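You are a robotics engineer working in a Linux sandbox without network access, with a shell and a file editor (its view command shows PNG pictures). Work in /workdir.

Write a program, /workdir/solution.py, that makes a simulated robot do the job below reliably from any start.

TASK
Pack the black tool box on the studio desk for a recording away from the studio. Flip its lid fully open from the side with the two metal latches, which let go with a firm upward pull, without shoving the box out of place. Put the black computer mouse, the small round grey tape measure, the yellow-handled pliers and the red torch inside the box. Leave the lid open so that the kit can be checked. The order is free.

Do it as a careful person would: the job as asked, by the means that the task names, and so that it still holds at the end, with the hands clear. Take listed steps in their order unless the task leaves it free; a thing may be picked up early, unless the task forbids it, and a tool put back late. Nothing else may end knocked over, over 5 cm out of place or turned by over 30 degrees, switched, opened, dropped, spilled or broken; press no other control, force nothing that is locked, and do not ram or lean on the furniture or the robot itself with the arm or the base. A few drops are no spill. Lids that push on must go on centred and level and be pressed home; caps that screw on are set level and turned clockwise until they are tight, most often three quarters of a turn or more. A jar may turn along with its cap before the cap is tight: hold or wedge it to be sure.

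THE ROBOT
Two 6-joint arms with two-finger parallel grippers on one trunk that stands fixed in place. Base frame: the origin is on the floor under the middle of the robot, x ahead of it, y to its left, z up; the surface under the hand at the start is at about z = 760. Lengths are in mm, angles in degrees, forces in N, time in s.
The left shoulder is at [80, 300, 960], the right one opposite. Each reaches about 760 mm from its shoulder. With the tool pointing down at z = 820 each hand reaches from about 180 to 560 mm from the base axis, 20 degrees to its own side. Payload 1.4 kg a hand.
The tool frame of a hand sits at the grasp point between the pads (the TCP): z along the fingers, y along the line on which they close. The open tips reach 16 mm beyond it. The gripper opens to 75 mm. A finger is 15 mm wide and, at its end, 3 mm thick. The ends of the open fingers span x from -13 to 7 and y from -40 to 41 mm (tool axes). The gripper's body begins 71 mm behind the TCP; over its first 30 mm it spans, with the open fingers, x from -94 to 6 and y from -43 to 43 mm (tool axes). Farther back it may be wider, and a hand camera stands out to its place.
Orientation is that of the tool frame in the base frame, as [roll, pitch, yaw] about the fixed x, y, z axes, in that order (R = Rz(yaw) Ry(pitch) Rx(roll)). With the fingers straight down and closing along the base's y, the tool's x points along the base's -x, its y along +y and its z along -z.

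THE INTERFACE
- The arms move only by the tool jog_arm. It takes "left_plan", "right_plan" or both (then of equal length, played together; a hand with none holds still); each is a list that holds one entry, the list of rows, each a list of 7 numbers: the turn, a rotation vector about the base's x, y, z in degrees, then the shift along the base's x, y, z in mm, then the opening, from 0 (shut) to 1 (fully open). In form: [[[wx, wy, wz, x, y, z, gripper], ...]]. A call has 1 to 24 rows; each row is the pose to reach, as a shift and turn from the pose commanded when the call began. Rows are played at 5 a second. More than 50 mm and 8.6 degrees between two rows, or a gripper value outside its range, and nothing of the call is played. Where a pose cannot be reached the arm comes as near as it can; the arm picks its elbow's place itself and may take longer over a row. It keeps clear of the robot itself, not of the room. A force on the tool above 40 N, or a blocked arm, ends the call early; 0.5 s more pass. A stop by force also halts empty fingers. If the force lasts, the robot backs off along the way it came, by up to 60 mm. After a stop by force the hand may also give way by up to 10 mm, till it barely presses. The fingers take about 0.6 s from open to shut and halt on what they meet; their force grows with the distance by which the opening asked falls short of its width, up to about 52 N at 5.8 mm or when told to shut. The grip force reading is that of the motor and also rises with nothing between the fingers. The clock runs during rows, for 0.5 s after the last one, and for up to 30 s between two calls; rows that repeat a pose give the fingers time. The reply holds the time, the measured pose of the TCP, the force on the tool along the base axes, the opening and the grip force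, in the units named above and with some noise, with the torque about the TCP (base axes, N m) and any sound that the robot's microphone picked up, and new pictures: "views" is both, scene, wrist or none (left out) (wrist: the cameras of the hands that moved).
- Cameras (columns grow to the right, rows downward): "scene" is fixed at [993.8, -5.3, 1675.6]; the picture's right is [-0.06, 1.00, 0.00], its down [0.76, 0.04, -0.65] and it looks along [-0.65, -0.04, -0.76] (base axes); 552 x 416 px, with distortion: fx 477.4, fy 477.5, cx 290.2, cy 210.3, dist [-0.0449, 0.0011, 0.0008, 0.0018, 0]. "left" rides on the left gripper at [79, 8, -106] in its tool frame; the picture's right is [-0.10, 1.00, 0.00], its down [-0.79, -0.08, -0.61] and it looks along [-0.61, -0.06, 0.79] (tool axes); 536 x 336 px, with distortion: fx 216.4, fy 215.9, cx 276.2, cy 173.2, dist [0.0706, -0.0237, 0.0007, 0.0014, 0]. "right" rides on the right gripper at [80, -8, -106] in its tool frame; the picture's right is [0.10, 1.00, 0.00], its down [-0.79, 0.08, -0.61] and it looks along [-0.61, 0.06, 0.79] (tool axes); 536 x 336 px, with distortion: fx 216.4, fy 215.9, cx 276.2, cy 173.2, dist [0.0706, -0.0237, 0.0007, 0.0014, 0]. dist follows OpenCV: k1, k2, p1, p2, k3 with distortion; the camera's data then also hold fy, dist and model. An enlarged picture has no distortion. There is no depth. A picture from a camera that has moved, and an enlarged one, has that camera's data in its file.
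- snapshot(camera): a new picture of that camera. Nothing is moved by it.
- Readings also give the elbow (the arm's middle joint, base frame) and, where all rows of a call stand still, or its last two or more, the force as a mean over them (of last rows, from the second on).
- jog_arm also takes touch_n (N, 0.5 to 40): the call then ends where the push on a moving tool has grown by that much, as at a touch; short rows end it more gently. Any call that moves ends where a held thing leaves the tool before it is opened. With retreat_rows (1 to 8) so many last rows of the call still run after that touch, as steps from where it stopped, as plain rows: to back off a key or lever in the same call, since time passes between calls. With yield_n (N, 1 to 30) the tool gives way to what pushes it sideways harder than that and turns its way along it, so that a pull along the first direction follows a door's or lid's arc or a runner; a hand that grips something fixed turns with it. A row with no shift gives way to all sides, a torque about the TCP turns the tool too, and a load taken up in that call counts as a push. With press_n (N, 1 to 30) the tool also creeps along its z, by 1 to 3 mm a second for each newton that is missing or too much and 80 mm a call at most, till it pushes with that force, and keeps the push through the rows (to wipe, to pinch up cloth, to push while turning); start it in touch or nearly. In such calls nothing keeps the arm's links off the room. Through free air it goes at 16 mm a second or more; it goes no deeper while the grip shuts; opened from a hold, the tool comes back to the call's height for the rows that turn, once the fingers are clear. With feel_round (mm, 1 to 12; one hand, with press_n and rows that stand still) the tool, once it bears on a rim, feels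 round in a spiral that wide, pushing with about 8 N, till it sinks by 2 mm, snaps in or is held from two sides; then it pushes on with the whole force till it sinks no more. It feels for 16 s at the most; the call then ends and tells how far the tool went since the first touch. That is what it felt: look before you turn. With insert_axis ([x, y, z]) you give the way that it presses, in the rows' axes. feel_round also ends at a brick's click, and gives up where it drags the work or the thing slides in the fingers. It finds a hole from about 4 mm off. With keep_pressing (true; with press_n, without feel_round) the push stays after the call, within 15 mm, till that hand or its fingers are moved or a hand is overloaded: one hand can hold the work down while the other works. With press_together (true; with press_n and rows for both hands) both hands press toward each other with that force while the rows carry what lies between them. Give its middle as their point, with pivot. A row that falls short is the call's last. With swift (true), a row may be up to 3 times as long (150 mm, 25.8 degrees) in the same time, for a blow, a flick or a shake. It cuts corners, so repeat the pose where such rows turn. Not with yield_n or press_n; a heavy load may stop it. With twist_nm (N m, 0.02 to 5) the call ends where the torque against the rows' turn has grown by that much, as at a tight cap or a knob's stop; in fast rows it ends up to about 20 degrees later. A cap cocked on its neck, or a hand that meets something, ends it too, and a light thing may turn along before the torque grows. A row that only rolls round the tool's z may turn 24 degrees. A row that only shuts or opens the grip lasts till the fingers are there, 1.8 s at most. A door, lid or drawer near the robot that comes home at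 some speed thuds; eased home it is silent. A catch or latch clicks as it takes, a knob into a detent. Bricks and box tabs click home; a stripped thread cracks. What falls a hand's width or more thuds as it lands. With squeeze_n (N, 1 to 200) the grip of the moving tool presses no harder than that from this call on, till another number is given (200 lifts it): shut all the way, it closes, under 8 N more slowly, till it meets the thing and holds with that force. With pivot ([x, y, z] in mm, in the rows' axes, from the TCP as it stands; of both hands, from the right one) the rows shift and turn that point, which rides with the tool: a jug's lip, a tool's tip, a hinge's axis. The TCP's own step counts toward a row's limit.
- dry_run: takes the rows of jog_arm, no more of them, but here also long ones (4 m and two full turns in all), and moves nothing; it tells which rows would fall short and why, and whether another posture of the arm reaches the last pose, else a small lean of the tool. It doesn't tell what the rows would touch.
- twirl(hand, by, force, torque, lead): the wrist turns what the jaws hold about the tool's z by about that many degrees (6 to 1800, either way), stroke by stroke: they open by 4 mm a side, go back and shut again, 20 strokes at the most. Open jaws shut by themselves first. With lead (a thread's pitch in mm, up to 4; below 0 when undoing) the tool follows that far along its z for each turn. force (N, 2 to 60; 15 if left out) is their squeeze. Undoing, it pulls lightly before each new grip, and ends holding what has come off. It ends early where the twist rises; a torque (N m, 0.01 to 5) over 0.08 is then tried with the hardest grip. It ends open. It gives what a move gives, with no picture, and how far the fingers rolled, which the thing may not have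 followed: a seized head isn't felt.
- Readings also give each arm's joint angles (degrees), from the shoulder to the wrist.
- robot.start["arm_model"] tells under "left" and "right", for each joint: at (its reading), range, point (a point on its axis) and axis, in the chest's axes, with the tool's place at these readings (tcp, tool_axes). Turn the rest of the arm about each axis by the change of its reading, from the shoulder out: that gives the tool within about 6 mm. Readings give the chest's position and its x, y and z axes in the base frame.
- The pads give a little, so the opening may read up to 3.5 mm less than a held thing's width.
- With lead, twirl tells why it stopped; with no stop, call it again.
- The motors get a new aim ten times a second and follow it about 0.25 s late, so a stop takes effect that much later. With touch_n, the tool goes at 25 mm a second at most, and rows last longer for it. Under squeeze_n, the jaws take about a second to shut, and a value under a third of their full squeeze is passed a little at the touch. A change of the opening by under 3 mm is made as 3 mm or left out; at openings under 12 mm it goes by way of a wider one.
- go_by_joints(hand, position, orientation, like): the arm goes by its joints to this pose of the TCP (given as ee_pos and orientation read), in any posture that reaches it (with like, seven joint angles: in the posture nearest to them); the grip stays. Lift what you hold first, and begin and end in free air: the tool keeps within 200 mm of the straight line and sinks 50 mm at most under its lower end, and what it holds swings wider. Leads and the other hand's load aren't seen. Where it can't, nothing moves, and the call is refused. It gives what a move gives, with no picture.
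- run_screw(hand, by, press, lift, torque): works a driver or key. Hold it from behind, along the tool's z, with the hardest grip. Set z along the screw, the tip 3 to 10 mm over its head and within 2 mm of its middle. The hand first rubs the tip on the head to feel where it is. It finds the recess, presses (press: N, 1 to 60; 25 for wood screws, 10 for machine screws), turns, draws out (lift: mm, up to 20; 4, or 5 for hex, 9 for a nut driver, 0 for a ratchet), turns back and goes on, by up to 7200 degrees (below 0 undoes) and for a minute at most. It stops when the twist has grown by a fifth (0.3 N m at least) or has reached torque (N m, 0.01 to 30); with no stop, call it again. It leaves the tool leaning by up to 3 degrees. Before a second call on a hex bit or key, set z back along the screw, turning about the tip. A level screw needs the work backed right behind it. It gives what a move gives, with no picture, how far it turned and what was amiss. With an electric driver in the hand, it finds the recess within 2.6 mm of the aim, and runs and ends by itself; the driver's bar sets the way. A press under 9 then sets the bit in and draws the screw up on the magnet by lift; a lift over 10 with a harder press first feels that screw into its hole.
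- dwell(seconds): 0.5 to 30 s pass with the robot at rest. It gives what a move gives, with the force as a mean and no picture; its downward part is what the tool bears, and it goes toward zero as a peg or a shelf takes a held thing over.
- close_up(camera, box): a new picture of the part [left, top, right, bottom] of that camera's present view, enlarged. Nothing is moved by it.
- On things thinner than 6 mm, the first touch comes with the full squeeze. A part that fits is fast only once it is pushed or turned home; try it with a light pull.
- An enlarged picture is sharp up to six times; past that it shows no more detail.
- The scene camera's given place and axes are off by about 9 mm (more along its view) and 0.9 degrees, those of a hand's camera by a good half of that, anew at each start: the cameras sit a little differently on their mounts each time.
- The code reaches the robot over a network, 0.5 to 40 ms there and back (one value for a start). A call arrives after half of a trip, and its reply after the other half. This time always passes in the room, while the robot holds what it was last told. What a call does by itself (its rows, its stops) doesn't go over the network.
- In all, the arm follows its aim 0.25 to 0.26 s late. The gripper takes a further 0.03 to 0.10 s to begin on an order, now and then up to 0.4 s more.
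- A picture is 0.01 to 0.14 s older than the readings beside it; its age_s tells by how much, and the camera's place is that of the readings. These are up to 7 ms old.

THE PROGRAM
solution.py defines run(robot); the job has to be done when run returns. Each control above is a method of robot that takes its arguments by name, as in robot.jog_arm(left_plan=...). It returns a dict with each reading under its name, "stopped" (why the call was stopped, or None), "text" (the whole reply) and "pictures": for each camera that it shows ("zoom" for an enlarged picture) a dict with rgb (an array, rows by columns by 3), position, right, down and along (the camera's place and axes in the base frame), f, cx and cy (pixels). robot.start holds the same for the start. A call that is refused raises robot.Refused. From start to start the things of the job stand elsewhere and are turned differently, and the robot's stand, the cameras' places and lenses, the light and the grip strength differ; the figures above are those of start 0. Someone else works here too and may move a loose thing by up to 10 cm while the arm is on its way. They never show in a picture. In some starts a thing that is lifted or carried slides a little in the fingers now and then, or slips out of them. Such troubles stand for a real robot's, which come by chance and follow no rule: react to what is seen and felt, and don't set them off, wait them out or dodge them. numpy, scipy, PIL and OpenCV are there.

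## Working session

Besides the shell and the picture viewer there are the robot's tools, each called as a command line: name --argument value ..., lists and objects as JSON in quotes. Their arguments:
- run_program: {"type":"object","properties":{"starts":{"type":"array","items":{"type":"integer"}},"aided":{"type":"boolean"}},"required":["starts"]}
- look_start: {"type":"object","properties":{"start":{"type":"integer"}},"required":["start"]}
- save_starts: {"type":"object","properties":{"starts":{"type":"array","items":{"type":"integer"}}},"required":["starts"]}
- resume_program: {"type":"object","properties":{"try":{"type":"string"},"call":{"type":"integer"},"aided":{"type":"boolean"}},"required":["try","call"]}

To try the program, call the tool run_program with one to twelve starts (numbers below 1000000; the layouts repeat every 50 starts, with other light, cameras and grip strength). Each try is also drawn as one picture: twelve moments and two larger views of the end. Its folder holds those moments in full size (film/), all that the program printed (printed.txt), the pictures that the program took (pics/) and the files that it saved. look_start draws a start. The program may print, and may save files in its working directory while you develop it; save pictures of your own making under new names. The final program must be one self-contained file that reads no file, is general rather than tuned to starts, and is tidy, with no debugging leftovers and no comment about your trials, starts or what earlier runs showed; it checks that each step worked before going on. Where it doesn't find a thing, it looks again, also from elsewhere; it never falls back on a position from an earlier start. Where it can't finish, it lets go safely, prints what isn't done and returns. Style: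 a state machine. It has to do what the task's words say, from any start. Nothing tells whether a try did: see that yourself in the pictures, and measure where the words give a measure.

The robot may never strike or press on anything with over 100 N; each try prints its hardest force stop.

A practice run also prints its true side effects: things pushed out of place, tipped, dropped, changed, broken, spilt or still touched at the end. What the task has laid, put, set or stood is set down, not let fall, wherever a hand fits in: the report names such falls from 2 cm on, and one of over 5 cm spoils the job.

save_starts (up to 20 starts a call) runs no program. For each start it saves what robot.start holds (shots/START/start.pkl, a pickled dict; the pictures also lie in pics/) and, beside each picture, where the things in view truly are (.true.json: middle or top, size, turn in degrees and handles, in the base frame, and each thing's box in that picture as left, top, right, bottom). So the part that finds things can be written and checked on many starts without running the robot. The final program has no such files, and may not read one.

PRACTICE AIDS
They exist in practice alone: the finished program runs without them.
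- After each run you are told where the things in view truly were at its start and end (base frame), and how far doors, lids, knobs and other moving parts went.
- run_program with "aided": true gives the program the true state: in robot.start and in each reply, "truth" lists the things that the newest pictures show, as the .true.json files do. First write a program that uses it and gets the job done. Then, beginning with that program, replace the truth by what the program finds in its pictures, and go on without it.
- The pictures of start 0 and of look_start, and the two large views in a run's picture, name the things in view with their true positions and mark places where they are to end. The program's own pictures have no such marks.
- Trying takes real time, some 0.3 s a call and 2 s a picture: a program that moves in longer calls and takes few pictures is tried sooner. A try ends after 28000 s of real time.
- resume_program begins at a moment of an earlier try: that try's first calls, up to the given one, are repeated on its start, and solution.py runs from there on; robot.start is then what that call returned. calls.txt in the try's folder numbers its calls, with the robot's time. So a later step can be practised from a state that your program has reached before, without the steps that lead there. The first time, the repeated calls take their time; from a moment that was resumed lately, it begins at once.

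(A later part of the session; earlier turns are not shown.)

```bash
cd /workdir/dev; cat p6_job.py
```

```text
# ----------------------------------------------------------------- the job

SURVEY = np.array([[-25, 30, 70, 75, 40, 75], [-40, 10, 95, 65, 35, 110], [-35, -5, 110, 80, 35, 100],
                   [50, 20, 70, 80, -5, 60], [30, 30, 35, 80, 30, 100], [40, -40, 115, 65, 10, 40],
                   [-20, -40, 95, 75, 20, -75], [45, 5, 105, 45, -35, -95], [55, 10, 95, 60, -40, -110],
                   [30, 30, 65, 75, -30, -65]], float)
PARK = np.array([-30, -10, 90, 75, 0, 0], float)
FIXED = [DESK_TOP, CHEST, MAST]
UNSEEN = Solid([700, 0, DESK], [520, 900, 215])
CAMERA = np.array([80.0, 0.0, -106.0])
BOX_WEIGHT, LID_WEIGHT, MOST_FALL = 17.0, 6.0, 48.0
LID_TRIES, THING_TRIES, PATIENCE = 12, 10, 40
FAINT, HOPELESS = 0.2, -70.0


def own(side, q):
    """A posture of the right arm, mirrored for the left one."""
    return q * np.array([-SIDES[side], 1, 1, 1, -SIDES[side], -SIDES[side]])


class Job:
    """The state machine: each state is a method that returns the name of the next one."""

    def __init__(self, robot):
        self.robot = robot
        self.arms = {side: Arm(robot, side) for side in SIDES}
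        self.arms["right"].other, self.arms["left"].other = self.arms.values()
        self.things = [Thing(forms) for forms in FORMS]
        self.views, self.bystanders, self.brink, self.box, self.home, self.reach = [], [], None, None, None, None
        self.thing, self.move = None, None
        self.latched, self.tries, self.failures, self.returns = True, 0, 0, 0

    # -- helpers

    def room(self, but=None):
        """What stands still, without the box."""
        return FIXED + self.bystanders + [solid for thing in self.things if thing is not but and not thing.held
                                          for solid in thing.solids()]

    def around(self, arm):
        """Everything that an arm keeps clear of on its way."""
        return self.room() + self.box.solids() + arm.other.solids(margin=15)

    def on_desk(self, places):
        return self.brink.distance(frames(places)[0]) > 0

    def go(self, arm, q, margin=35.0):
        if not arm.travel(q, self.around(arm), margin):
            raise Failed("the %s arm met something on its way" % arm.side)

    def park(self, arm):
        self.go(arm, own(arm.side, PARK))

    # -- looking round

    def survey(self):
        """Take pictures all round, calibrate the arms by them, and find the box, the things and what stands near."""
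        high, first = FIXED + [UNSEEN], not self.views
        for arm in self.arms.values() if first else ():
            self.views.append(View(arm.side, self.robot.start))
            tcp = arm.pose[0]
            arm.straight(np.append(tcp[:2], max(tcp[2], DESK + 235)), step=30)
            arm.travel(own(arm.side, PARK), high)
        for arm in self.arms.values():
            for q in SURVEY if first else SURVEY[RANDOM.permutation(len(SURVEY))[:5]] + RANDOM.uniform(-9, 9, (5, 6)) * (1, 0, 0, 0, 1, 1):
                arm.travel(own(arm.side, q), high + arm.other.solids(), 20)
                self.views.append(arm.look())
            arm.travel(own(arm.side, PARK), high + arm.other.solids(), 20)
        matches = calibrate(self.views, {side: arm.calibration for side, arm in self.arms.items()})
        for arm in self.arms.values():
            arm.goal = arm.q
        place, score = BOX_LOOK.locate(self.views, (330, -250), (760, 350), tries=3)[0]
        note("matches", matches, "box", place, round(score, 2))  #D
        if matches < 150 or score < 0.45:
            raise Failed("the box is not clearly seen")
        both = place + np.array([[0, 0, 0], [0, 0, 180]])
        self.box = Box(both[agreement(LATCH_EDGES, "grey", 0.6, self.views, *frames(both)).argmax()])
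        self.home, self.brink = self.box.place.copy(), desk_brink(self.views)
        note("brink", self.brink.centre[0] + 500, rotvec(self.brink.axes)[2])  #D
        for thing in self.things:
            thing.place, score = thing.kind.look.locate(self.views, *REGION, self.box.solids(), allowed=self.on_desk)[0]
            thing.seen = score > thing.kind.sure + 0.12
            note(thing.kind.name, thing.place, round(score, 2), offset(self, thing))  #D
        for look, count, height, radius in ((BOTTLE_LOOK, 1, 215, 36), (CUP_LOOK, 2, 95, 45)):
            for place, score in look.locate(self.views, (300, -650), (740, 600), self.box.solids() + self.bystanders, tries=16)[:count]:
                if score > 0.33:
                    self.bystanders.append(Solid([*place[:2], DESK], (0, 0, height - 0.6 * radius), radius=radius))
                    note("bystander", height, place[:2], round(score, 2), level=2)  #D
        return "choose"

    def look_at(self, arms, points, distance, screens, earlier):
        """A picture of some points, by the arm that sees them best and from another side than `earlier` views."""
        def score(q):
            tcp, axes, _ = forward(arm.side, q)
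            eye = tcp + apply(axes, CAMERA)
            x, y, z = np.moveaxis(unit(points - eye[:, None]) @ axes, -1, 0)
            down, across, ray = abs(np.degrees(np.arctan2(-x, z)) - 17), abs(np.degrees(np.arcsin(y))), unit(middle - eye)
            value = -(2 * np.maximum(down - 11, 0) + 2 * np.maximum(across - 33, 0) + 0.3 * (down + across)).mean(1)
            value -= 0.1 * abs(np.linalg.norm(middle - eye, axis=1) - distance) + 60 * np.maximum(ray[:, 2] + 0.75, 0)
            value -= 0.04 * np.linalg.norm((q - arm.goal) * Q_WEIGHT, axis=1) + 60 * sum(s.hides(eye, middle) for s in screens)
            value -= sum(60 * np.maximum(0.5 - np.linalg.norm(ray - unit(middle - view.position), axis=1), 0) for view in earlier)
            return value + 2 * room_and_gap(arm.side, q, arm.balls, solids, 40)

        plans, middle = [], points.mean(0)
        for arm in arms:
            arm.opening, solids = OPEN, self.around(arm)
            plans.append((*search(score, Q_LOW + 12, Q_HIGH - 12, 4000, 7), arm))
        q, _, arm = max(plans, key=lambda plan: plan[1])
        self.go(arm, q)
        return arm.look()

    def find_box(self):
        """Look at the box and correct its place and its lid's angle."""
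        box, views = self.box, []
        corners = grid((-190, 190), (-95, 95), [125])
        points = np.vstack([pose_of(frame, corners)[0] for frame in (box.frame, box.frame, box.lid_frame(box.angle))])
        screens = [box.block(box.lid_frame(box.angle), (0, 0, 150), (260, 140, 30))] if box.is_open else []
        for reach, least in ((45, 0.3), (120, 0.28), (120, 0.24)):
            for arm in self.arms.values():
                views.append(self.look_at([arm], points, 450, screens, views))
            fits = [box.fit(views, reach, (0, 4)), (None, 0) if self.latched else box.fit(views, reach, (80, 108))]
            (_, rival), (state, score) = sorted(fits, key=lambda fit: fit[1])
            note("box fit", state[:3] - box.place, state[3], score, rival)  #D
            if score > max(least, rival + 0.06) and np.linalg.norm(state[:2] - box.place[:2]) < 0.8 * reach:
                unmoved = box.is_open and np.linalg.norm(state[:2] - box.place[:2]) < 15
                box.place, box.angle = (state[:3] + box.place) / 2 if unmoved else state[:3], state[3]
                self.home = self.home if self.tries else box.place.copy()
                return
        raise Failed("the box is not where it was")

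    def spot(self, thing, centre, reach, in_box):
        """Look at an area from two sides, then more closely at its likeliest spot; True if the thing is there."""
        def allowed(places):
            return (self.box.contains(places) == in_box) & self.on_desk(places)

        level, aim, views = DESK + in_box * Box.FLOOR, centre, []
        screens = self.box.solids() + self.bystanders
        for _ in range(4):
            points = np.append(aim, level + 20) + grid((-1, 1), (-1, 1), [0]) * (reach / 2 if len(views) < 2 else 30)
            views.append(self.look_at(self.arms.values(), points, 280, self.box.solids(), views))
            if len(views) > 1:
                found = [(place, score - thing.doubt(place), kind) for kind in thing.forms
                         for place, score in kind.look.locate(views, centre - reach, centre + reach, screens, level, 20, allowed)]
                place, score, kind = max(found, key=lambda find: find[1] - find[2].sure)
                note("  spot", len(views), in_box, kind.name, place - thing.place, score, truth(self, thing, place))  #D
                if score > kind.sure + 0.08 * (len(views) == 2):
                    thing.kind, thing.place, thing.packed, thing.seen = kind, place, in_box, True
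                    return True
                if score < FAINT:
                    break
                aim = place[:2]
        return False

    def find(self):
        """Look for a thing round its last place, then in the box and all over the desk."""
        thing = self.thing
        areas = [(thing.place[:2], 150, False)]
        if self.box.is_open:
            areas.insert(1 - self.box.contains(thing.place), (self.box.place[:2], 200, True))
        wide = grid((310, 580), (-400, -60, 280))
        areas += [(centre, 180, False) for centre in sorted(wide, key=lambda centre: np.linalg.norm(centre - thing.place[:2]))]
        if not any(self.spot(thing, *area) for area in areas):
            thing.tries += 3
            print("The %s is not to be seen." % thing.kind.name)
        return "choose"

    # -- the lid

    def come_to_bar(self, lift):
        arm = self.arms[lift.side]
        arm.opening = 50.0
        self.go(arm, lift.posture(0, 30))
        arm.settle()
        return arm

    def take_bar(self, arm, lift, press=0):
        """Grip the carry bar, and note how the hand then lies in the box's frame.

        A press seats it deep between the pads for a hard pull, but would latch a free lid again.
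        """
        arm.grip(50, 200)
        arm.weight = 0.0
        for arm.opening, back in ((50.0, 8), (29.0, 0)):
            arm.straight(*lift.poses(1.5, back), step=3 + back / 2)
        for arm.weight, arm.opening, arm.squeeze, rows in ((-press, 0.0, 2, 5), (-press, 0.0, 200 if press else 18, 3)):
            arm.play([arm.goal] * rows)
        self.check_bar(arm)
        origin, axes = self.box.frame
        self.box.place[:2] += (arm.miss @ axes[:, 1]) * axes[:2, 1]
        lift.held = (arm.pose[0] - self.box.frame[0]) @ axes, axes.T @ arm.pose[1]
        note("bar", arm.side, arm.width, "miss", arm.miss @ self.box.frame[1], level=2)  #D

    def check_bar(self, arm):
        if not 14 < arm.width < 30:
            raise Failed("the carry bar is not in the hand")

    def leave_bar(self, arm, lift, angle):
        arm.grip(50)
        arm.weight, arm.trim = 0.0, np.zeros(6)
        arm.straight(*lift.poses(angle, 30))

    def move_bar(self, arm, lift, height):
        """Bring the bar over the box's own place, with the box hanging by `height` or sliding on the desk.

        False if it comes up too easily for the whole box to hang from it.
        """
        tcp, axes = pose_of(Box(self.home).frame, *lift.held)
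        arm.weight, arm.trim = BOX_WEIGHT * (height > 0), np.zeros(6)
        aim = inverse(arm.side, tcp + (height or 2) * UP, axes, nearest=True)
        arm.follow(joint_line(arm.q, aim), 8)
        for _ in range(8):
            miss = arm.miss * (1, 1, height > 0)
            note("  move_bar", height, arm.miss @ self.box.frame[1], arm.width, level=3)  #D
            self.check_bar(arm)
            if miss[2] > 12:
                return False
            if np.linalg.norm(miss) < (4 if height else 7) or max(abs(arm.trim)) > 9:
                break
            trim = arm.trim + swung(arm.side, aim, -0.7 * miss) - aim
            arm.trim = trim * min(1, 10 / max(abs(trim)))
            arm.play([aim] * 2)
        self.box.place = self.home + np.append((arm.pose[0] - tcp)[:2], rotvec(arm.pose[1] @ axes.T)[2])
        return True

    def lower_bar(self, arm, lift):
        """Let the bar down in a grip that it can turn in, never drawing the lid shut, and tell from the hand where the box stands."""
        self.check_bar(arm)
        arm.weight, arm.trim, arm.squeeze = LID_WEIGHT, np.zeros(6), 14
        arm.play([arm.q] * 2)
        back = self.box.frame[1][:, 1]
        self.box.place[:2] += max((arm.pose[0] - lift.holding(lift.angle_at(arm.pose[0]))[0]) @ back, 0) * back[:2]
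        arm.weight = LID_WEIGHT / 2
        arm.follow(joint_line(arm.q, inverse(arm.side, *lift.holding(1.5), nearest=True)), 8)
        arm.play([arm.goal] * 3)
        self.check_bar(arm)
        self.box.place[:2] += arm.miss[:2]

    def set_back(self, arm, lift):
        """Where the box has shifted, draw it back to its own place by the bar; by a free lid only from far off."""
        if np.linalg.norm((self.box.place - self.home) * (1, 1, 2)) > (12 if self.latched else 28):
            arm.squeeze = 200 if self.latched else 18
            arm.play([arm.q] * 2)
            self.move_bar(arm, lift, 0)
            arm.trim = np.zeros(6)
            arm.play([arm.q] * 2)

    def lid_comes(self, arm, lift):
        """In a light grip, lead the lid along its arc with a pull too weak for the whole box; True if it follows."""
        arm.squeeze, arm.trim, angles = 18, np.zeros(6), [0.0]
        for arm.weight in (7, 8.5, 9.5, 9.5):
            lead = angles[-1] + 4.5
            arm.play([lift.rolled(*lift.holding(lead), 0, -1.5 * lead)] * 5)
            self.check_bar(arm)
            angles.append(lift.angle_at(arm.pose[0]))
            note("  pull", arm.weight, "angle", round(angles[-1], 1), arm.width, level=2)  #D
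            if angles[-1] > min(angles[1] + 5.5, 14):
                return True
        return False

    def plan_unlatch(self):
        plans, plane = [], self.box.frame[1][:, 1:]
        for (side, arm), style in itertools.product(self.arms.items(), (Flick, Knock)):
            lift = max((Lift(self.box, side, angle, self.room(), style.LEAN, BOX_WEIGHT * (style.HANG > 0)) for angle in (18, 8)),
                       key=lambda lift: min(lift.value, 5) + 0.4 * lift.angle)
            if lift.value > -15:
                holder = [solid for tug in ((0, 0), style.TUG) for solid in arm.solids(swung(side, lift.posture(0), plane @ tug), 12)]
                plans.append((lift, style(self.box, arm.other.side, self.room() + holder)))
        if not plans:
            raise Failed("the carry bar is out of reach")
        return max(plans, key=lambda plan: min(plan[0].value, 0) + plan[0].value + plan[1].value)

    def jolt(self, arm, lift, blow, level):
        """Both hands' brisk rows; they end with the box on the desk and the striking hand clear."""
        def tugged(back, up, roll):
            return arm.order(swung(arm.side, lift.rolled(tcp, axes, roll, 0), self.box.frame[1] @ (0, back, up)))

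        helper, (tugs, strokes) = arm.other, blow.LEVELS[level]
        if blow.HANG and not self.move_bar(arm, lift, blow.HANG):
< truncated lines 281-310 >
...   self.set_back(arm, lift)
            if not self.latched or self.tries > LID_TRIES:
                break
            self.take_bar(arm, lift, 7)
            self.tries += 1
            if self.tries > 1:
                self.jolt(arm, lift, blow, int(self.tries % 3 != 2))
            else:
                self.move_bar(arm, lift, 10)
                watch(self, "pulled", arm.miss @ self.box.frame[1], level=2)  #D
            self.lower_bar(arm, lift)
            if arm.adrift:
                raise Failed("the hands were stopped short")
        self.leave_bar(arm, lift, 0)
        watch(self, "set back", self.box.place - self.home, "latched", self.latched)  #D
        self.find_box()
        return "choose"

    def plan_lid(self):
        room = self.room()
        plans = [(Lift(self.box, side, 103, room + arm.other.solids(own(arm.other.side, PARK))), None) for side, arm in self.arms.items()]
        for angle in (20, 14, 9):
            if max(lift.value for lift, _ in plans) > 6:
                break
            for side, arm in self.arms.items():
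                lift = Lift(self.box, side, angle, room)
                if lift.value > -10:
                    holder = arm.solids(lift.posture(0)) + arm.solids(lift.posture(angle))
                    push = Push(self.box, arm.other.side, angle, room, holder)
                    lift.value = min(lift.value, push.value + 6)
                    plans.append((lift, push))
        return max(plans, key=lambda plan: plan[0].value)

    def swing_lid(self, arm, lift, start, end):
        angles, twist = np.linspace(start, end, int((end - start) / 3.5) + 2)[1:], -0.25 * self.box.frame[1][:, 0]
        jog({arm: [arm.order(lift.posture(angle), self.box.lid_load(angle), twist) for angle in angles]})

    def open_lid(self):
        """Raise the lid by its bar; where that hand cannot take it all the way, the other one pushes it over."""
        lift, push = self.plan_lid()
        note("lift", lift.side, lift.angle, lift.choice, round(lift.value), push and (push.choice, round(push.value)))  #D
        helper = self.arms[lift.side].other
        self.park(helper)
        if push:
            self.park(helper.other)
            helper.opening = 0.0
            self.go(helper, push.posture(push.first, 70))
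            helper.settle()
        arm = self.come_to_bar(lift)
        self.take_bar(arm, lift)
        self.latched = not self.lid_comes(arm, lift)
        if self.latched:
            self.lower_bar(arm, lift)
            raise Failed("the lid does not come up")
        self.swing_lid(arm, lift, min(lift.angle, 9), lift.angle)
        self.check_bar(arm)
        watch(self, "lifted", arm.width, arm.miss @ self.box.frame[1])  #D
        if push:
            helper.straight(*push.poses(push.first), step=10)
            helper.weight = LID_WEIGHT / 3
            helper.play(push.posture(np.linspace(push.first, push.wedge, 4)))
            watch(self, "under", helper.miss @ self.box.frame[1])  #D
        self.leave_bar(arm, lift, lift.angle)
        self.box.angle = lift.angle if push else Box.WIDE_OPEN
        self.park(arm)
        watch(self, "left")  #D
        if push:
            helper.play(push.posture(np.arange(push.wedge, push.LAST, 2.5)))
            watch(self, "pushed", helper.miss @ self.box.frame[1])  #D
            helper.weight = 0.0
            helper.straight(helper.pose[0] - 25 * self.box.frame[1][:, 1])
            helper.opening = OPEN
            self.box.angle = Box.WIDE_OPEN
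            self.park(helper)
        self.find_box()
        watch(self, "end")  #D
        if not self.box.is_open:
            raise Failed("the lid did not stay open")
        return "choose"

    # -- the things

    def plan_move(self, thing):
        """The next move for a thing: into the box, or first to a spot from which that goes better.

        Also its worth, and by how much that falls short of the worth of the thing's best way into the box.
        """
        opened, room = Box(self.box.place, Box.WIDE_OPEN), self.room(thing)
        self.reach = self.reach or {side: Reach(opened, side, FIXED + self.bystanders) for side in SIDES}
        packed = [solid for other in self.things if other.packed and other is not thing for solid in other.solids()]

        def packings(anywhere):
            return [Packing(thing, side, room, opened, self.reach[side], packed, anywhere) for side in SIDES]

        plans = [(packing.value, packing) for packing in packings(False)]
        best = direct = max(value for value, _ in plans)
        for packing, side in itertools.product(packings(True) if direct < 8 else (), SIDES):
            best = max(best, packing.value)
            if packing.value > direct + 8:
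                staging = Staging(thing, side, room + opened.solids(), self.brink, packing)
                plans.append((packing.value + min(staging.value - 10, 0) - 8, staging))
                if not self.box.is_open and staging.value < 10:
                    staging = Staging(thing, side, room + self.box.solids(), self.brink, packing, early=True)
                    plans.append((packing.value + min(staging.value - 10, 0) - 11, staging))
        value, move = max(plans, key=lambda plan: plan[0])
        return move, value, best - value

    def choose(self):
        """Pick the next step. A thing that is better taken while the lid is shut is moved aside first."""
        left = [thing for thing in self.things if not thing.packed and thing.tries < THING_TRIES]
        if not self.box.is_open:
            left = [thing for thing in left if not thing.waits]
            if not left:
                return "finish" if self.latched and self.tries > LID_TRIES else "unlatch" if self.latched else "open_lid"
        if not left:
            return "finish"
        thing = self.thing = min(left, key=lambda thing: thing.tries)
        if not thing.seen:
            return "find"
        self.move, value, loss = self.plan_move(thing)
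        note(thing.kind.name, type(self.move).__name__, self.move.side, self.move.choice, value, "loss", loss, "fall", self.move.choice is not None and self.move.target(self.move.choice)[2], level=2 - self.box.is_open - self.move.early)  #D
        if not self.box.is_open and not self.move.early:
            thing.waits = True
        elif value > -8 or value > HOPELESS and loss < 16 + 12 * thing.tries:
            return "pick"
        elif value < HOPELESS and thing.kind.spare:
            thing.kind, frame = thing.kind.spare
            thing.lay(*pose_of(thing.frame, *frame))
        else:
            thing.tries, thing.seen = thing.tries + 1, value > HOPELESS
        return "choose"

    def lies_there(self, arm, thing, trust):
        """Look at a thing from right above it; True, with its place corrected, if it still lies there."""
        look, views = thing.kind.look, [arm.look()]
        place, score = look.adjust(views, thing.place)
        other, rival = look.locate(views, place[:2] - 110, place[:2] + 110, self.box.solids(), DESK, 12, self.on_desk)[0]
        note("  hover", place - thing.place, score, "rival", other - place, rival, truth(self, thing, place))  #D
        sure, doubt = thing.kind.sure, thing.doubt(place)
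        elsewhere = np.linalg.norm(other[:2] - place[:2]) > 8 and rival > max(score + 0.08, sure + 0.08) + 3 * doubt
        if elsewhere or score < sure - 0.12 - 2 * doubt:
            return False
        thing.place = thing.place + np.interp(score - sure, (-0.06, 0.1), (0, trust)) * (place - thing.place)
        return True

    def pick(self):
        """Come down over the thing in two steps, each time making sure that it still lies there, and take it."""
        move, thing = self.move, self.thing
        kind, arm, hover = move.kind, self.arms[move.side], move.choice[4]
        self.park(arm.other)
        arm.opening = OPEN
        self.go(arm, inverse(arm.side, *backed(*move.hold(), hover), nearest=True))
        arm.settle(3)
        thing.seen, thing.tries = False, thing.tries + 0.5
        there = self.lies_there(arm, thing, 1.0)
        if there:
            arm.straight(*backed(*move.hold(), move.CLOSE), step=15)
            arm.settle()
            there = self.lies_there(arm, thing, 0.5)
        if not there or joint_room(inverse(arm.side, *move.hold())) < -3:
            thing.missed += [] if there else [thing.place]
            arm.straight(*backed(*move.hold(), hover), step=15)
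            return "find"
        thing.tries += 0.5
        arm.grip(kind.opening)
        done = arm.straight(*move.hold(), step=8)
        arm.weight = -kind.press
        done = done and arm.play([arm.goal] * 2)
        note("  down", arm.miss @ arm.pose[1], "dz", arm.miss[2], arm.goal[2])  #D
        if not done or np.linalg.norm(arm.miss) > 12:
            raise Failed("the fingers met something over the " + kind.name)
        arm.opening, arm.squeeze = 0.0, kind.squeeze
        arm.play([arm.goal] * 7)
        note("  grip", arm.width, arm.miss @ arm.pose[1])  #D
        if not kind.fits(arm.width):
            thing.missed.append(thing.place)
            raise Failed("the %s is not in the hand" % kind.name)
        arm.weight, arm.load = kind.weight, np.c_[move.load(move.choice), kind.balls[:, 3]]
        thing.held, self.returns = True, 0
        if not self.carry(arm, backed(*move.hold(), hover), 10, 15, 12):
            raise Failed("the %s does not come up" % kind.name)
        note("  up", arm.width, truth(self, thing), level=2)  #D
        return "put"

    def carry(self, arm, pose, step, slack=12.0, tolerance=2.5):
        """A straight move with the thing in the hand; False if something holds it up by more than `slack`."""
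        done = arm.straight(*pose, step=step)
        if done and arm.miss[2] < 7:
            arm.settle(tolerance)
        if not self.thing.kind.fits(arm.width):
            raise Failed("the %s has slipped" % self.thing.kind.name)
        note("  carry", arm.miss, level=2 - (arm.miss[2] > slack))  #D
        return done and arm.miss[2] < slack and np.linalg.norm(arm.miss) < slack + 15

    def let_go(self, arm):
        """Open the fingers a little, and note where that leaves the thing."""
        thing = self.thing
        thing.lay(*pose_of(arm.pose, *relative(self.move.grip(self.move.choice))))
        thing.held = False
        arm.weight, arm.load, arm.opening = 0.0, np.zeros((0, 4)), min(arm.width + 13, OPEN)
        arm.play([arm.goal] * 4)

    def set_down(self, arm, way, slack=45.0):
        """Carry the thing to the last pose of a way, go down it to within `slack` of the first, let go and come back."""
        self.go(arm, inverse(arm.side, *way[-1], nearest=True))
        note("  over", arm.width, truth(self, self.thing))  #D
        if all(self.carry(arm, pose, 12) for pose in way[:1:-1]) and self.carry(arm, way[1], 12, max(slack - 15, 12)):
            if self.carry(arm, backed(*way[0], 0, -3), 6, slack, np.inf):
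                note("  set", arm.width, arm.miss, truth(self, self.thing))  #D
                self.let_go(arm)
            arm.straight(*way[1], step=8)
        arm.straight(*way[-1], step=15)
        note("  left", truth(self, self.thing, self.thing.place))  #D
        if self.thing.held:
            raise Failed("the %s met something" % self.thing.kind.name)

    def put(self):
        """Set the thing down in the box, or on its spot on the desk."""
        move, thing = self.move, self.thing
        tcp, axes, fall = move.target(move.choice)
        slack = np.clip(MOST_FALL + 5 * thing.tries - fall, 10, 45)
        self.set_down(self.arms[move.side], [backed(tcp, axes, *step) for step in move.WAY_OUT], slack)
        thing.tries, thing.packed, thing.waits = thing.tries - 1, isinstance(move, Packing), True
        return "check"

    def check(self):
        """See that the thing lies where it was put. What was let go deep in the box is there unless it shows outside."""
        thing = self.thing
        if not self.spot(thing, thing.place[:2], 70, thing.packed) and thing.packed:
            self.spot(thing, self.box.place[:2], 200, True) or self.spot(thing, self.box.place[:2], 330, False)
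        return "choose"

    # -- failures and the end

    def lower(self, arm):
        """With no way left to a better spot, lower what the hand holds till it stands, and let go."""
        for _ in range(30):
            if not arm.straight(forward(arm.side, arm.goal)[0] - 15 * UP) or arm.miss[2] > 12:
                break
        self.let_go(arm)

    def empty(self, arm):
        """Take a held thing back to where it lay, and draw the fingers off whatever they touch."""
        if len(arm.load):
            arm.play([arm.goal] * 3)
            if not self.thing.kind.fits(arm.width):
                note("  slipped at", arm.pose[0], arm.width, truth(self, self.thing, self.thing.place))  #D
                self.let_go(arm)
            elif self.returns == 3:
                self.lower(arm)
            else:
                self.returns += 1
                self.set_down(arm, [backed(*self.move.hold(), back) for back in (0, 22, self.move.choice[4])])
        if arm.opening < OPEN:
            arm.weight, arm.trim, arm.opening = 0.0, np.zeros(6), min(arm.width + 13, OPEN)
            arm.play([arm.q] * 3)
            arm.straight(*backed(*arm.pose, 35))
            arm.opening = OPEN

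    def recover(self):
        """After a failed step: empty the hands, and see how the box stands."""
        for arm in self.arms.values():
            self.empty(arm)
        if self.failures > PATIENCE:
            return "finish"
        if not self.box:
            return "survey"
        self.find_box()
        return "choose"

    def finish(self):
        """Take a last look at the lid, and get the hands clear."""
        if self.box and self.failures <= PATIENCE:
            was_open = self.box.is_open
            self.find_box()
            if was_open and not self.box.is_open:
                raise Failed("the lid has fallen")
        for arm in self.arms.values() if self.box else ():
            self.park(arm)
        return "done"

    def report(self):
        undone = ["the %s is not in the box" % thing.kind.name for thing in self.things if not thing.packed]
        undone += [] if self.box and self.box.is_open else ["the lid is not open"]
        print("Not done: %s." % "; ".join(undone) if undone else "The kit is in the box and the lid is open.")


def run(robot):
    job, state = Job(robot), "survey"
    job, state = resumed(job, state)  #D
    while state != "done" and job.failures < PATIENCE + 4:
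        checkpoint(job, state)  #D
        try:
            state = getattr(job, state)()
        except (Failed, robot.Refused) as problem:
            print("%s: %s" % (state, problem))
            job.failures, state = job.failures + 1, "recover"
            if job.failures > DEV_PATIENCE: break  #D
    checkpoint(job, state)  #D
    job.report()
```

```bash
cd /workdir/dev; sed -n 272,315p p6_job.py; cat p4_box.py
```

```text
        return max(plans, key=lambda plan: min(plan[0].value, 0) + plan[0].value + plan[1].value)

    def jolt(self, arm, lift, blow, level):
        """Both hands' brisk rows; they end with the box on the desk and the striking hand clear."""
        def tugged(back, up, roll):
            return arm.order(swung(arm.side, lift.rolled(tcp, axes, roll, 0), self.box.frame[1] @ (0, back, up)))

        helper, (tugs, strokes) = arm.other, blow.LEVELS[level]
        if blow.HANG and not self.move_bar(arm, lift, blow.HANG):
            return
        height = blow.HANG and arm.pose[0][2] - DESK - lift.held[0][2]
        helper.follow(joint_line(helper.goal, blow.posture(blow.START, height=height)), 10)
        helper.settle()
        watch(self, "ready", height, arm.miss @ self.box.frame[1], helper.miss @ self.box.frame[1], level=2)  #D
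        self.check_bar(arm)
        tcp, axes, _ = forward(arm.side, arm.goal)
        rows = [tugged(*tug) for tug in tugs]
        arm.weight, arm.trim = LID_WEIGHT, np.zeros(6)
        rows += [tugged(*tug) for tug in blow.EASE]
        jog({arm: rows, helper: [helper.order(blow.posture(shift, height=height)) for shift in strokes]}, swift=True)
        watch(self, "blow", level, "width", arm.width)  #D
        helper.follow(joint_line(helper.goal, blow.posture(blow.CLEAR)), 20)

    def unlatch(self):
        """One hand pulls the carry bar up firmly. Where that only lifts the box, the other one jolts it as well."""
        lift, blow = self.plan_unlatch()
        note("lift", lift.side, lift.angle, lift.choice, round(lift.value), type(blow).__name__, blow.choice, round(blow.value))  #D
        helper = self.arms[blow.side]
        self.park(helper.other)
        helper.opening = 0.0
        self.go(helper, blow.posture(blow.CLEAR), 25)
        arm = self.come_to_bar(lift)
        while True:
            if self.tries:
                self.take_bar(arm, lift)
                self.latched = not self.lid_comes(arm, lift)
                self.lower_bar(arm, lift)
                watch(self, "tested", self.latched, self.box.place - self.home, level=2)  #D
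                self.set_back(arm, lift)
            if not self.latched or self.tries > LID_TRIES:
                break
            self.take_bar(arm, lift, 7)
            self.tries += 1
            if self.tries > 1:


# ----------------------------------------------------------------- the box

class Box:
    """The tool box: its place (x, y, yaw) and its lid's angle."""

    HINGE = np.array([0.0, 106.0, 124.0])
    BAR_HEIGHT, LID_TOP, FLOOR, WIDE_OPEN = 191.0, 177.0, 4.0, 105.0
    INSIDE = np.array([190.0, 94.0])

    def __init__(self, place, angle=0.0):
        self.place, self.angle = np.array(place, float), angle

    @property
    def frame(self):
        return np.append(self.place[:2], DESK), about(2, self.place[2])

    @property
    def is_open(self):
        return self.angle > 98

    def contains(self, places):
        return (abs((places[..., :2] - self.place[:2]) @ self.frame[1][:2, :2]) < self.INSIDE).all(-1)

    def lid_frame(self, angle):
        """The frame in which the lid, at any angle, keeps the coordinates it has when shut."""
        hinge, axes = pose_of(self.frame, self.HINGE, about(0, -np.asarray(angle, float)))
        return hinge - apply(axes, self.HINGE), axes

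    @staticmethod
    def block(frame, centre, half, radius=0.0):
        return Solid(pose_of(frame, centre)[0], np.subtract(half, radius), frame[1], radius)

    def body(self):
        return [self.block(self.frame, (0, 0, 62), (199, 105, 62), 2)]

    def walls(self):
        return [self.block(self.frame, centre, half) for s in (-1, 1)
                for centre, half in (((0, 100 * s, 62), (199, 5, 62)), ((195 * s, 0, 62), (4, 105, 62)))]

    def lid(self, angle):
        return [self.block(self.lid_frame(angle), (0, 0, 150), (199, 105, 27), 10)]

    def bar(self, angle):
        return [self.block(self.lid_frame(angle), (0, 0, 187), (88, 12, 11), 6)]

    def skirt(self, angle):
        return [self.block(self.lid_frame(angle), (0, -102, 150), (199, 3, 27))]

    def lid_load(self, angle):
        """The force at the bar that carries the lid."""
        return 6.0 * np.cos(np.radians(angle + 16)) * self.lid_frame(angle / 2 + 10)[1][:, 2]

    def solids(self):
        return (self.walls() if self.angle > 45 else self.body()) + self.lid(self.angle) + self.bar(self.angle)

    def agreement(self, views, states, sigma):
        """How well the views bear out states (x, y, yaw, lid angle) of the box."""
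        body = frames(states)
        hinge, axes = pose_of(body, self.HINGE, about(0, -states[:, 3]))
        lid = hinge - apply(axes, self.HINGE), axes
        shapes = (RIM_EDGES, OPEN_LID_EDGES) if states[0, 3] > 45 else (BODY_EDGES, LID_EDGES)
        parts = [agreement(shape, "grey", sigma, views, *frame, margin=300) for shape, frame in zip(shapes, (body, lid))]
        return (np.mean(parts, 0) + np.min(parts, 0)) / 2

    def fit(self, views, reach, angles):
        """The best state within `reach` mm of the present place, and its score; a far one has to be clearly better."""
        spread = np.array([reach, reach, reach / 4])
        bounds = np.append(self.place - spread, angles[0]), np.append(self.place + spread, angles[1])
        states = RANDOM.uniform(*bounds, (reach ** 2, 4))
        states = states[peaks(states * (1, 1, 3, 1), self.agreement(views, states, 3.5), 25, 12)]
        states = np.vstack([states, np.append(self.place, np.clip(self.angle, *angles))])
        for sigma in (2.5, 1.2, 0.6):
            states, scores = polish(lambda x: self.agreement(views, x, sigma), states, np.multiply(sigma, (4, 4, 1.2, 2)), 5, 30, *bounds)
        best = np.argmax(scores - np.interp(np.linalg.norm(states[:, :2] - self.place[:2], axis=1), (12, 40), (0, 0.09)))
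        return climb(lambda x: self.agreement(views, x, 0.6), states[best, None], (1.5, 1.5, 0.4, 0.8), 4, 6, 80, *bounds)


def room_and_gap(side, q, hand, solids, enough=25.0):
    """How comfortable postures are, in mm: the lesser of their joint room and their clearance."""
    value = np.minimum(3 * joint_room(q), enough)
    reached = value > 0
    if reached.any():
        value[reached] = np.minimum(value[reached], clearance(side, q[reached], hand, solids))
    return np.where(reached, value, value - 60)


def wrist_levers(side, q, way):
    """The torque in N m on each wrist joint from one newton on the fingertips."""
    tcp, axes, _ = forward(side, np.nan_to_num(q)[..., None, :] + 0.01 * np.eye(7, 6, -1)[[0, 4, 5, 6]])
    tips = (tcp + 16 * axes[..., 2]) @ way
    return np.degrees(tips[..., 1:] - tips[..., :1]) / 10


class Lift:
    """A way for one hand to hold the carry bar and raise the lid to an angle, with a load in N on the wrist.

    The bar turns in the fingers only late in the swing, where that friction no longer drags the box along.
    """

    LOW, HIGH = (-1, -45, -45, -48, -25), (1, 50, 45, 48, 25)

    def __init__(self, box, side, angle, solids, lean=0.0, load=0.0):
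        self.box, self.side, self.angle, self.solids, self.lean, self.load = box, side, angle, solids, lean, load
        self.choice, self.value = search(self.score, self.LOW, self.HIGH, 1500, 5)
        self.held = None

    def poses(self, angle, back=0.0, choices=None):
        flip, tilt, first_lean, last_lean, along = (self.choice if choices is None else choices).T
        lean = first_lean + (last_lean - first_lean) * np.interp(angle, (max(self.angle - 55, 0), self.angle), (0, 1))
        axes = about(0, lean) @ tool_axes(180 * (flip > 0), tilt)
        point = np.multiply.outer(along, (1, 0, 0)) + self.box.BAR_HEIGHT * UP
        back = back + straddle(point, axes, 24, self.box.LID_TOP + 1)
        return pose_of(self.box.lid_frame(angle), point - axes[..., 2] * back[..., None], axes)

    def posture(self, angle, back=0.0, choices=None):
        return inverse(self.side, *self.poses(angle, back, choices))

    def holding(self, angle):
        """The hand's pose at a lid angle, with the bar as it was last gripped."""
        return pose_of(self.box.lid_frame(angle), *self.held)

    def rolled(self, tcp, axes, most, least):
        """The posture with the hand rolled the way the lid opens, by as much as the joints allow."""
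        q = inverse(self.side, tcp, turn(self.box.frame[1][:, 0], -np.linspace(most, least, 25)) @ axes, nearest=True)
        return q[np.minimum(joint_room(q), 8).argmax()]

    def angle_at(self, tcp):
        """The lid angle at which the hand on the bar would be as high as this."""
        angles = np.arange(56.0)
        return np.interp(tcp[2], self.holding(angles)[0][:, 2], angles)

    def score(self, choices):
        hand, values = hand_balls(45)[12:], []
        steps = [(angle, 0) for angle in np.linspace(0, self.angle, int(self.angle / 20) + 2)] + [(0, 30), (self.angle, 30)]
        for angle, back in steps:
            solids = self.solids + self.box.body() + self.box.lid(angle)
            values.append(room_and_gap(self.side, self.posture(angle, back, choices), hand, solids, 18) + (back > 0) * 6)
        _, tilt, first_lean, last_lean, along = (choices - (0, 0, self.lean, self.lean, 0)).T
        strain = (tilt / 25) ** 2 + (first_lean / 18) ** 2 + (last_lean / 22) ** 2 + (along / 15) ** 2
        torque = self.load * abs(wrist_levers(self.side, self.posture(0, 0, choices), UP)).max(-1)
        strain += 15 * np.maximum(torque - 1.1, 0) ** 2
        return np.min(values, 0) - strain - ((choices[:, 2] - choices[:, 3]) / 30) ** 2


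class Push:
    """A way for the shut fingers of the other hand to get under the raised lid and push it over."""

    LOW, HIGH = (-60, -140, -60, -60, -35, -20, -180), (60, 140, 60, 60, 20, 40, 180)
    LAST = 88.0

    def __init__(self, box, side, wedge, solids, holder):
        self.box, self.side, self.wedge, self.solids, self.holder = box, side, wedge, solids, holder
        self.first = wedge / 2
        self.choice, self.value = search(self.score, self.LOW, self.HIGH, 4000, 7)

    def poses(self, angle, back=0.0, choices=None):
        choices = self.choice if choices is None else choices
        share = ((np.asarray(angle) - self.first) / (self.LAST - self.first))[..., None]
        along, heading, rise = np.moveaxis(choices[..., 0:6:2] * (1 - share) + choices[..., 1:6:2] * share, -1, 0)
        depth = np.interp(angle, (30, 75), (0, 46)) + 0 * along
        tip = pose_of(self.box.lid_frame(angle), np.stack([along, 0 * along - 68 + depth / 5, 124 + depth], -1))[0]
        axes = tool_axes(self.box.place[2] + 90 + heading, 90 + rise) @ about(2, choices[..., 6])
        return tip - axes[..., 2] * (16 + back), axes

    def posture(self, angle, back=0.0, choices=None):
        return inverse(self.side, *self.poses(angle, back, choices))

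    def score(self, choices):
        hand, box, values = hand_balls(0), self.box, []
        fixed = self.solids + box.body()
        for back in (0, 35, 70):
            solids = fixed + self.holder + box.lid(self.wedge) + (box.lid(0) if back == 70 else [])
            values.append(room_and_gap(self.side, self.posture(self.first, back, choices), hand, solids))
        values.append(room_and_gap(self.side, self.posture(self.wedge, 0, choices), hand, fixed + self.holder))
        for angle in np.linspace(self.wedge, self.LAST, 6):
            q = self.posture(angle, 0, choices)
            values.append(room_and_gap(self.side, q, hand[18:], fixed + box.lid(angle)) + 8)
            if angle > 55:
                values.append(room_and_gap(self.side, q, hand[:18], box.skirt(angle)) + 8)
        return np.min(values, 0) - 0.04 * abs(choices[:, 2:4]).sum(1) - 0.01 * abs(choices[:, :2]).sum(1)


class Blow:
    """A brisk stroke of the shut fingers that jerks the latches open while the other hand has the carry bar.

    The box is lighter than the latches' hold, so a steady pull alone mostly lifts it whole.
    Each level holds the rows of the hand on the bar and those of the striking one, as shifts in mm toward
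    the hinge and upward. The former also rolls with the lid, and its EASE rows keep a freed lid from shutting.
    """

    def __init__(self, box, side, solids):
        self.box, self.side, self.solids = box, side, solids
        self.choice, self.value = search(self.score, self.LOW, self.HIGH, 5000, 8)

    def posture(self, shift, choices=None, height=None):
        """The posture with the fingertips shifted from the touch, when the box hangs by `height`."""
        origin, axes = self.box.frame
        frame = origin + (self.HANG if height is None else height) * UP, axes
        q = inverse(self.side, *pose_of(frame, *self.touch(self.choice if choices is None else choices)))
        return swung(self.side, q, axes[:, 1:] @ shift)

    def score(self, choices):
        hand, way = hand_balls(0), [self.posture(shift, choices) for shift in ((0, 0), self.START, *self.PASSES)]
        values = [room_and_gap(self.side, q, hand[18:], self.box.solids(), 15) for q in way[:2]]
        values += [room_and_gap(self.side, q, hand, self.solids, 15) for q in way]
        rate = np.nan_to_num(np.linalg.norm(way[1] - way[0], axis=-1)) / np.linalg.norm(self.START)
        levers = wrist_levers(self.side, way[0], self.box.frame[1][:, 1:] @ unit(self.START))
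        give = 1000 * (levers ** 2 / Arm.STIFFNESS[3:]).sum(-1)
        return np.min(values, 0) - self.strain(choices) - 5 * give - 10 * np.maximum(rate - 0.3, 0)


class Flick(Blow):
    """Upward, under the lip between the two latches, with the box hanging just over the desk."""

    LOW, HIGH = (-20, -75, -15, -180), (20, 75, 30, 180)
    HANG, LEAN, TUG, START, CLEAR = 36.0, 0.0, (15, 90), (-2, -52), (-42, -20)
    PASSES, EASE = ((18, 95), (-42, 75), (-2, -70), CLEAR), [(0, -31, 6)]
    LEVELS = (([(0, -20, 0), (0, -36, 0)], [(18, 93), (-42, 75), (-50, 60)]),
              ([(-22, 50, 0), (-6, -93, 0), (-22, -6, 0)], [(-18, -74), (26, -10), (-16, 129), (-50, 60)]))
    TIP = np.array([(x + t * widen, s * (3 + 6 * t), 16 - 30 * t)
                    for x, widen in ((-8, -18), (-1, -8), (6, 2)) for s in (-1, 1) for t in np.linspace(0, 1.2, 37)])

    def hook(self, choices):
        """Tool axes, the spot of the fingertips that meets the lip, and how steeply they slope off it there."""
        axes = tool_axes(90 + choices[..., 1], 90 - choices[..., 2]) @ about(2, choices[..., 3])
        x, y, z = np.moveaxis(self.TIP @ np.swapaxes(axes, -1, -2), -1, 0)
        depth = y.max(-1, keepdims=True) - y
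        low, top, high = ((z - 8 * np.maximum(depth - d, 0)).max(-1) for d in (2.5, 4.5, 5.5))
        return axes, np.stack([x[..., ::37].mean(-1), y.max(-1), top], -1), np.degrees(np.arctan2(high - low, 3))

    def touch(self, choices):
        axes, spot, _ = self.hook(choices)
        return np.multiply.outer(choices[..., 0], (1, 0, 0)) + (0, -103, 126) - spot, axes

    def strain(self, choices):
        return (choices[:, 0] / 8) ** 2 + 0.4 * np.maximum(self.hook(choices)[2] - 15, 0)


class Knock(Blow):
    """Level, on the wall under the hinge: for latches that face away, out of the arms' reach."""

    LOW, HIGH = (-120, -60, -10, -180), (120, 60, 60, 180)
    HANG, LEAN, TUG, START, CLEAR = 0.0, -8.0, (90, 80), (75, 0), (75, 0)
    PASSES, EASE = ((-50, 0),), [(-20, 0, 14), (0, 5, 10)]
    LEVELS = (([(40, -65, 0), (105, 65, 0)], [(88, 0), (-58, 12), (30, 0), CLEAR]),
              ([(30, 25, 13), (88, 135, 9)], [(84, 0), (-63, 20), (40, -5), CLEAR]))

    def touch(self, choices):
        axes = tool_axes(choices[..., 1] - 90, 90 - choices[..., 2]) @ about(2, choices[..., 3])
        return np.multiply.outer(choices[..., 0], (1, 0, 0)) + (0, 104, 118) - 16 * axes[..., 2], axes

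    def strain(self, choices):
        return 6 + (choices[:, 0] / 30) ** 2 + (choices[:, 1] / 25) ** 2 + ((choices[:, 2] - 10) / 15) ** 2
```

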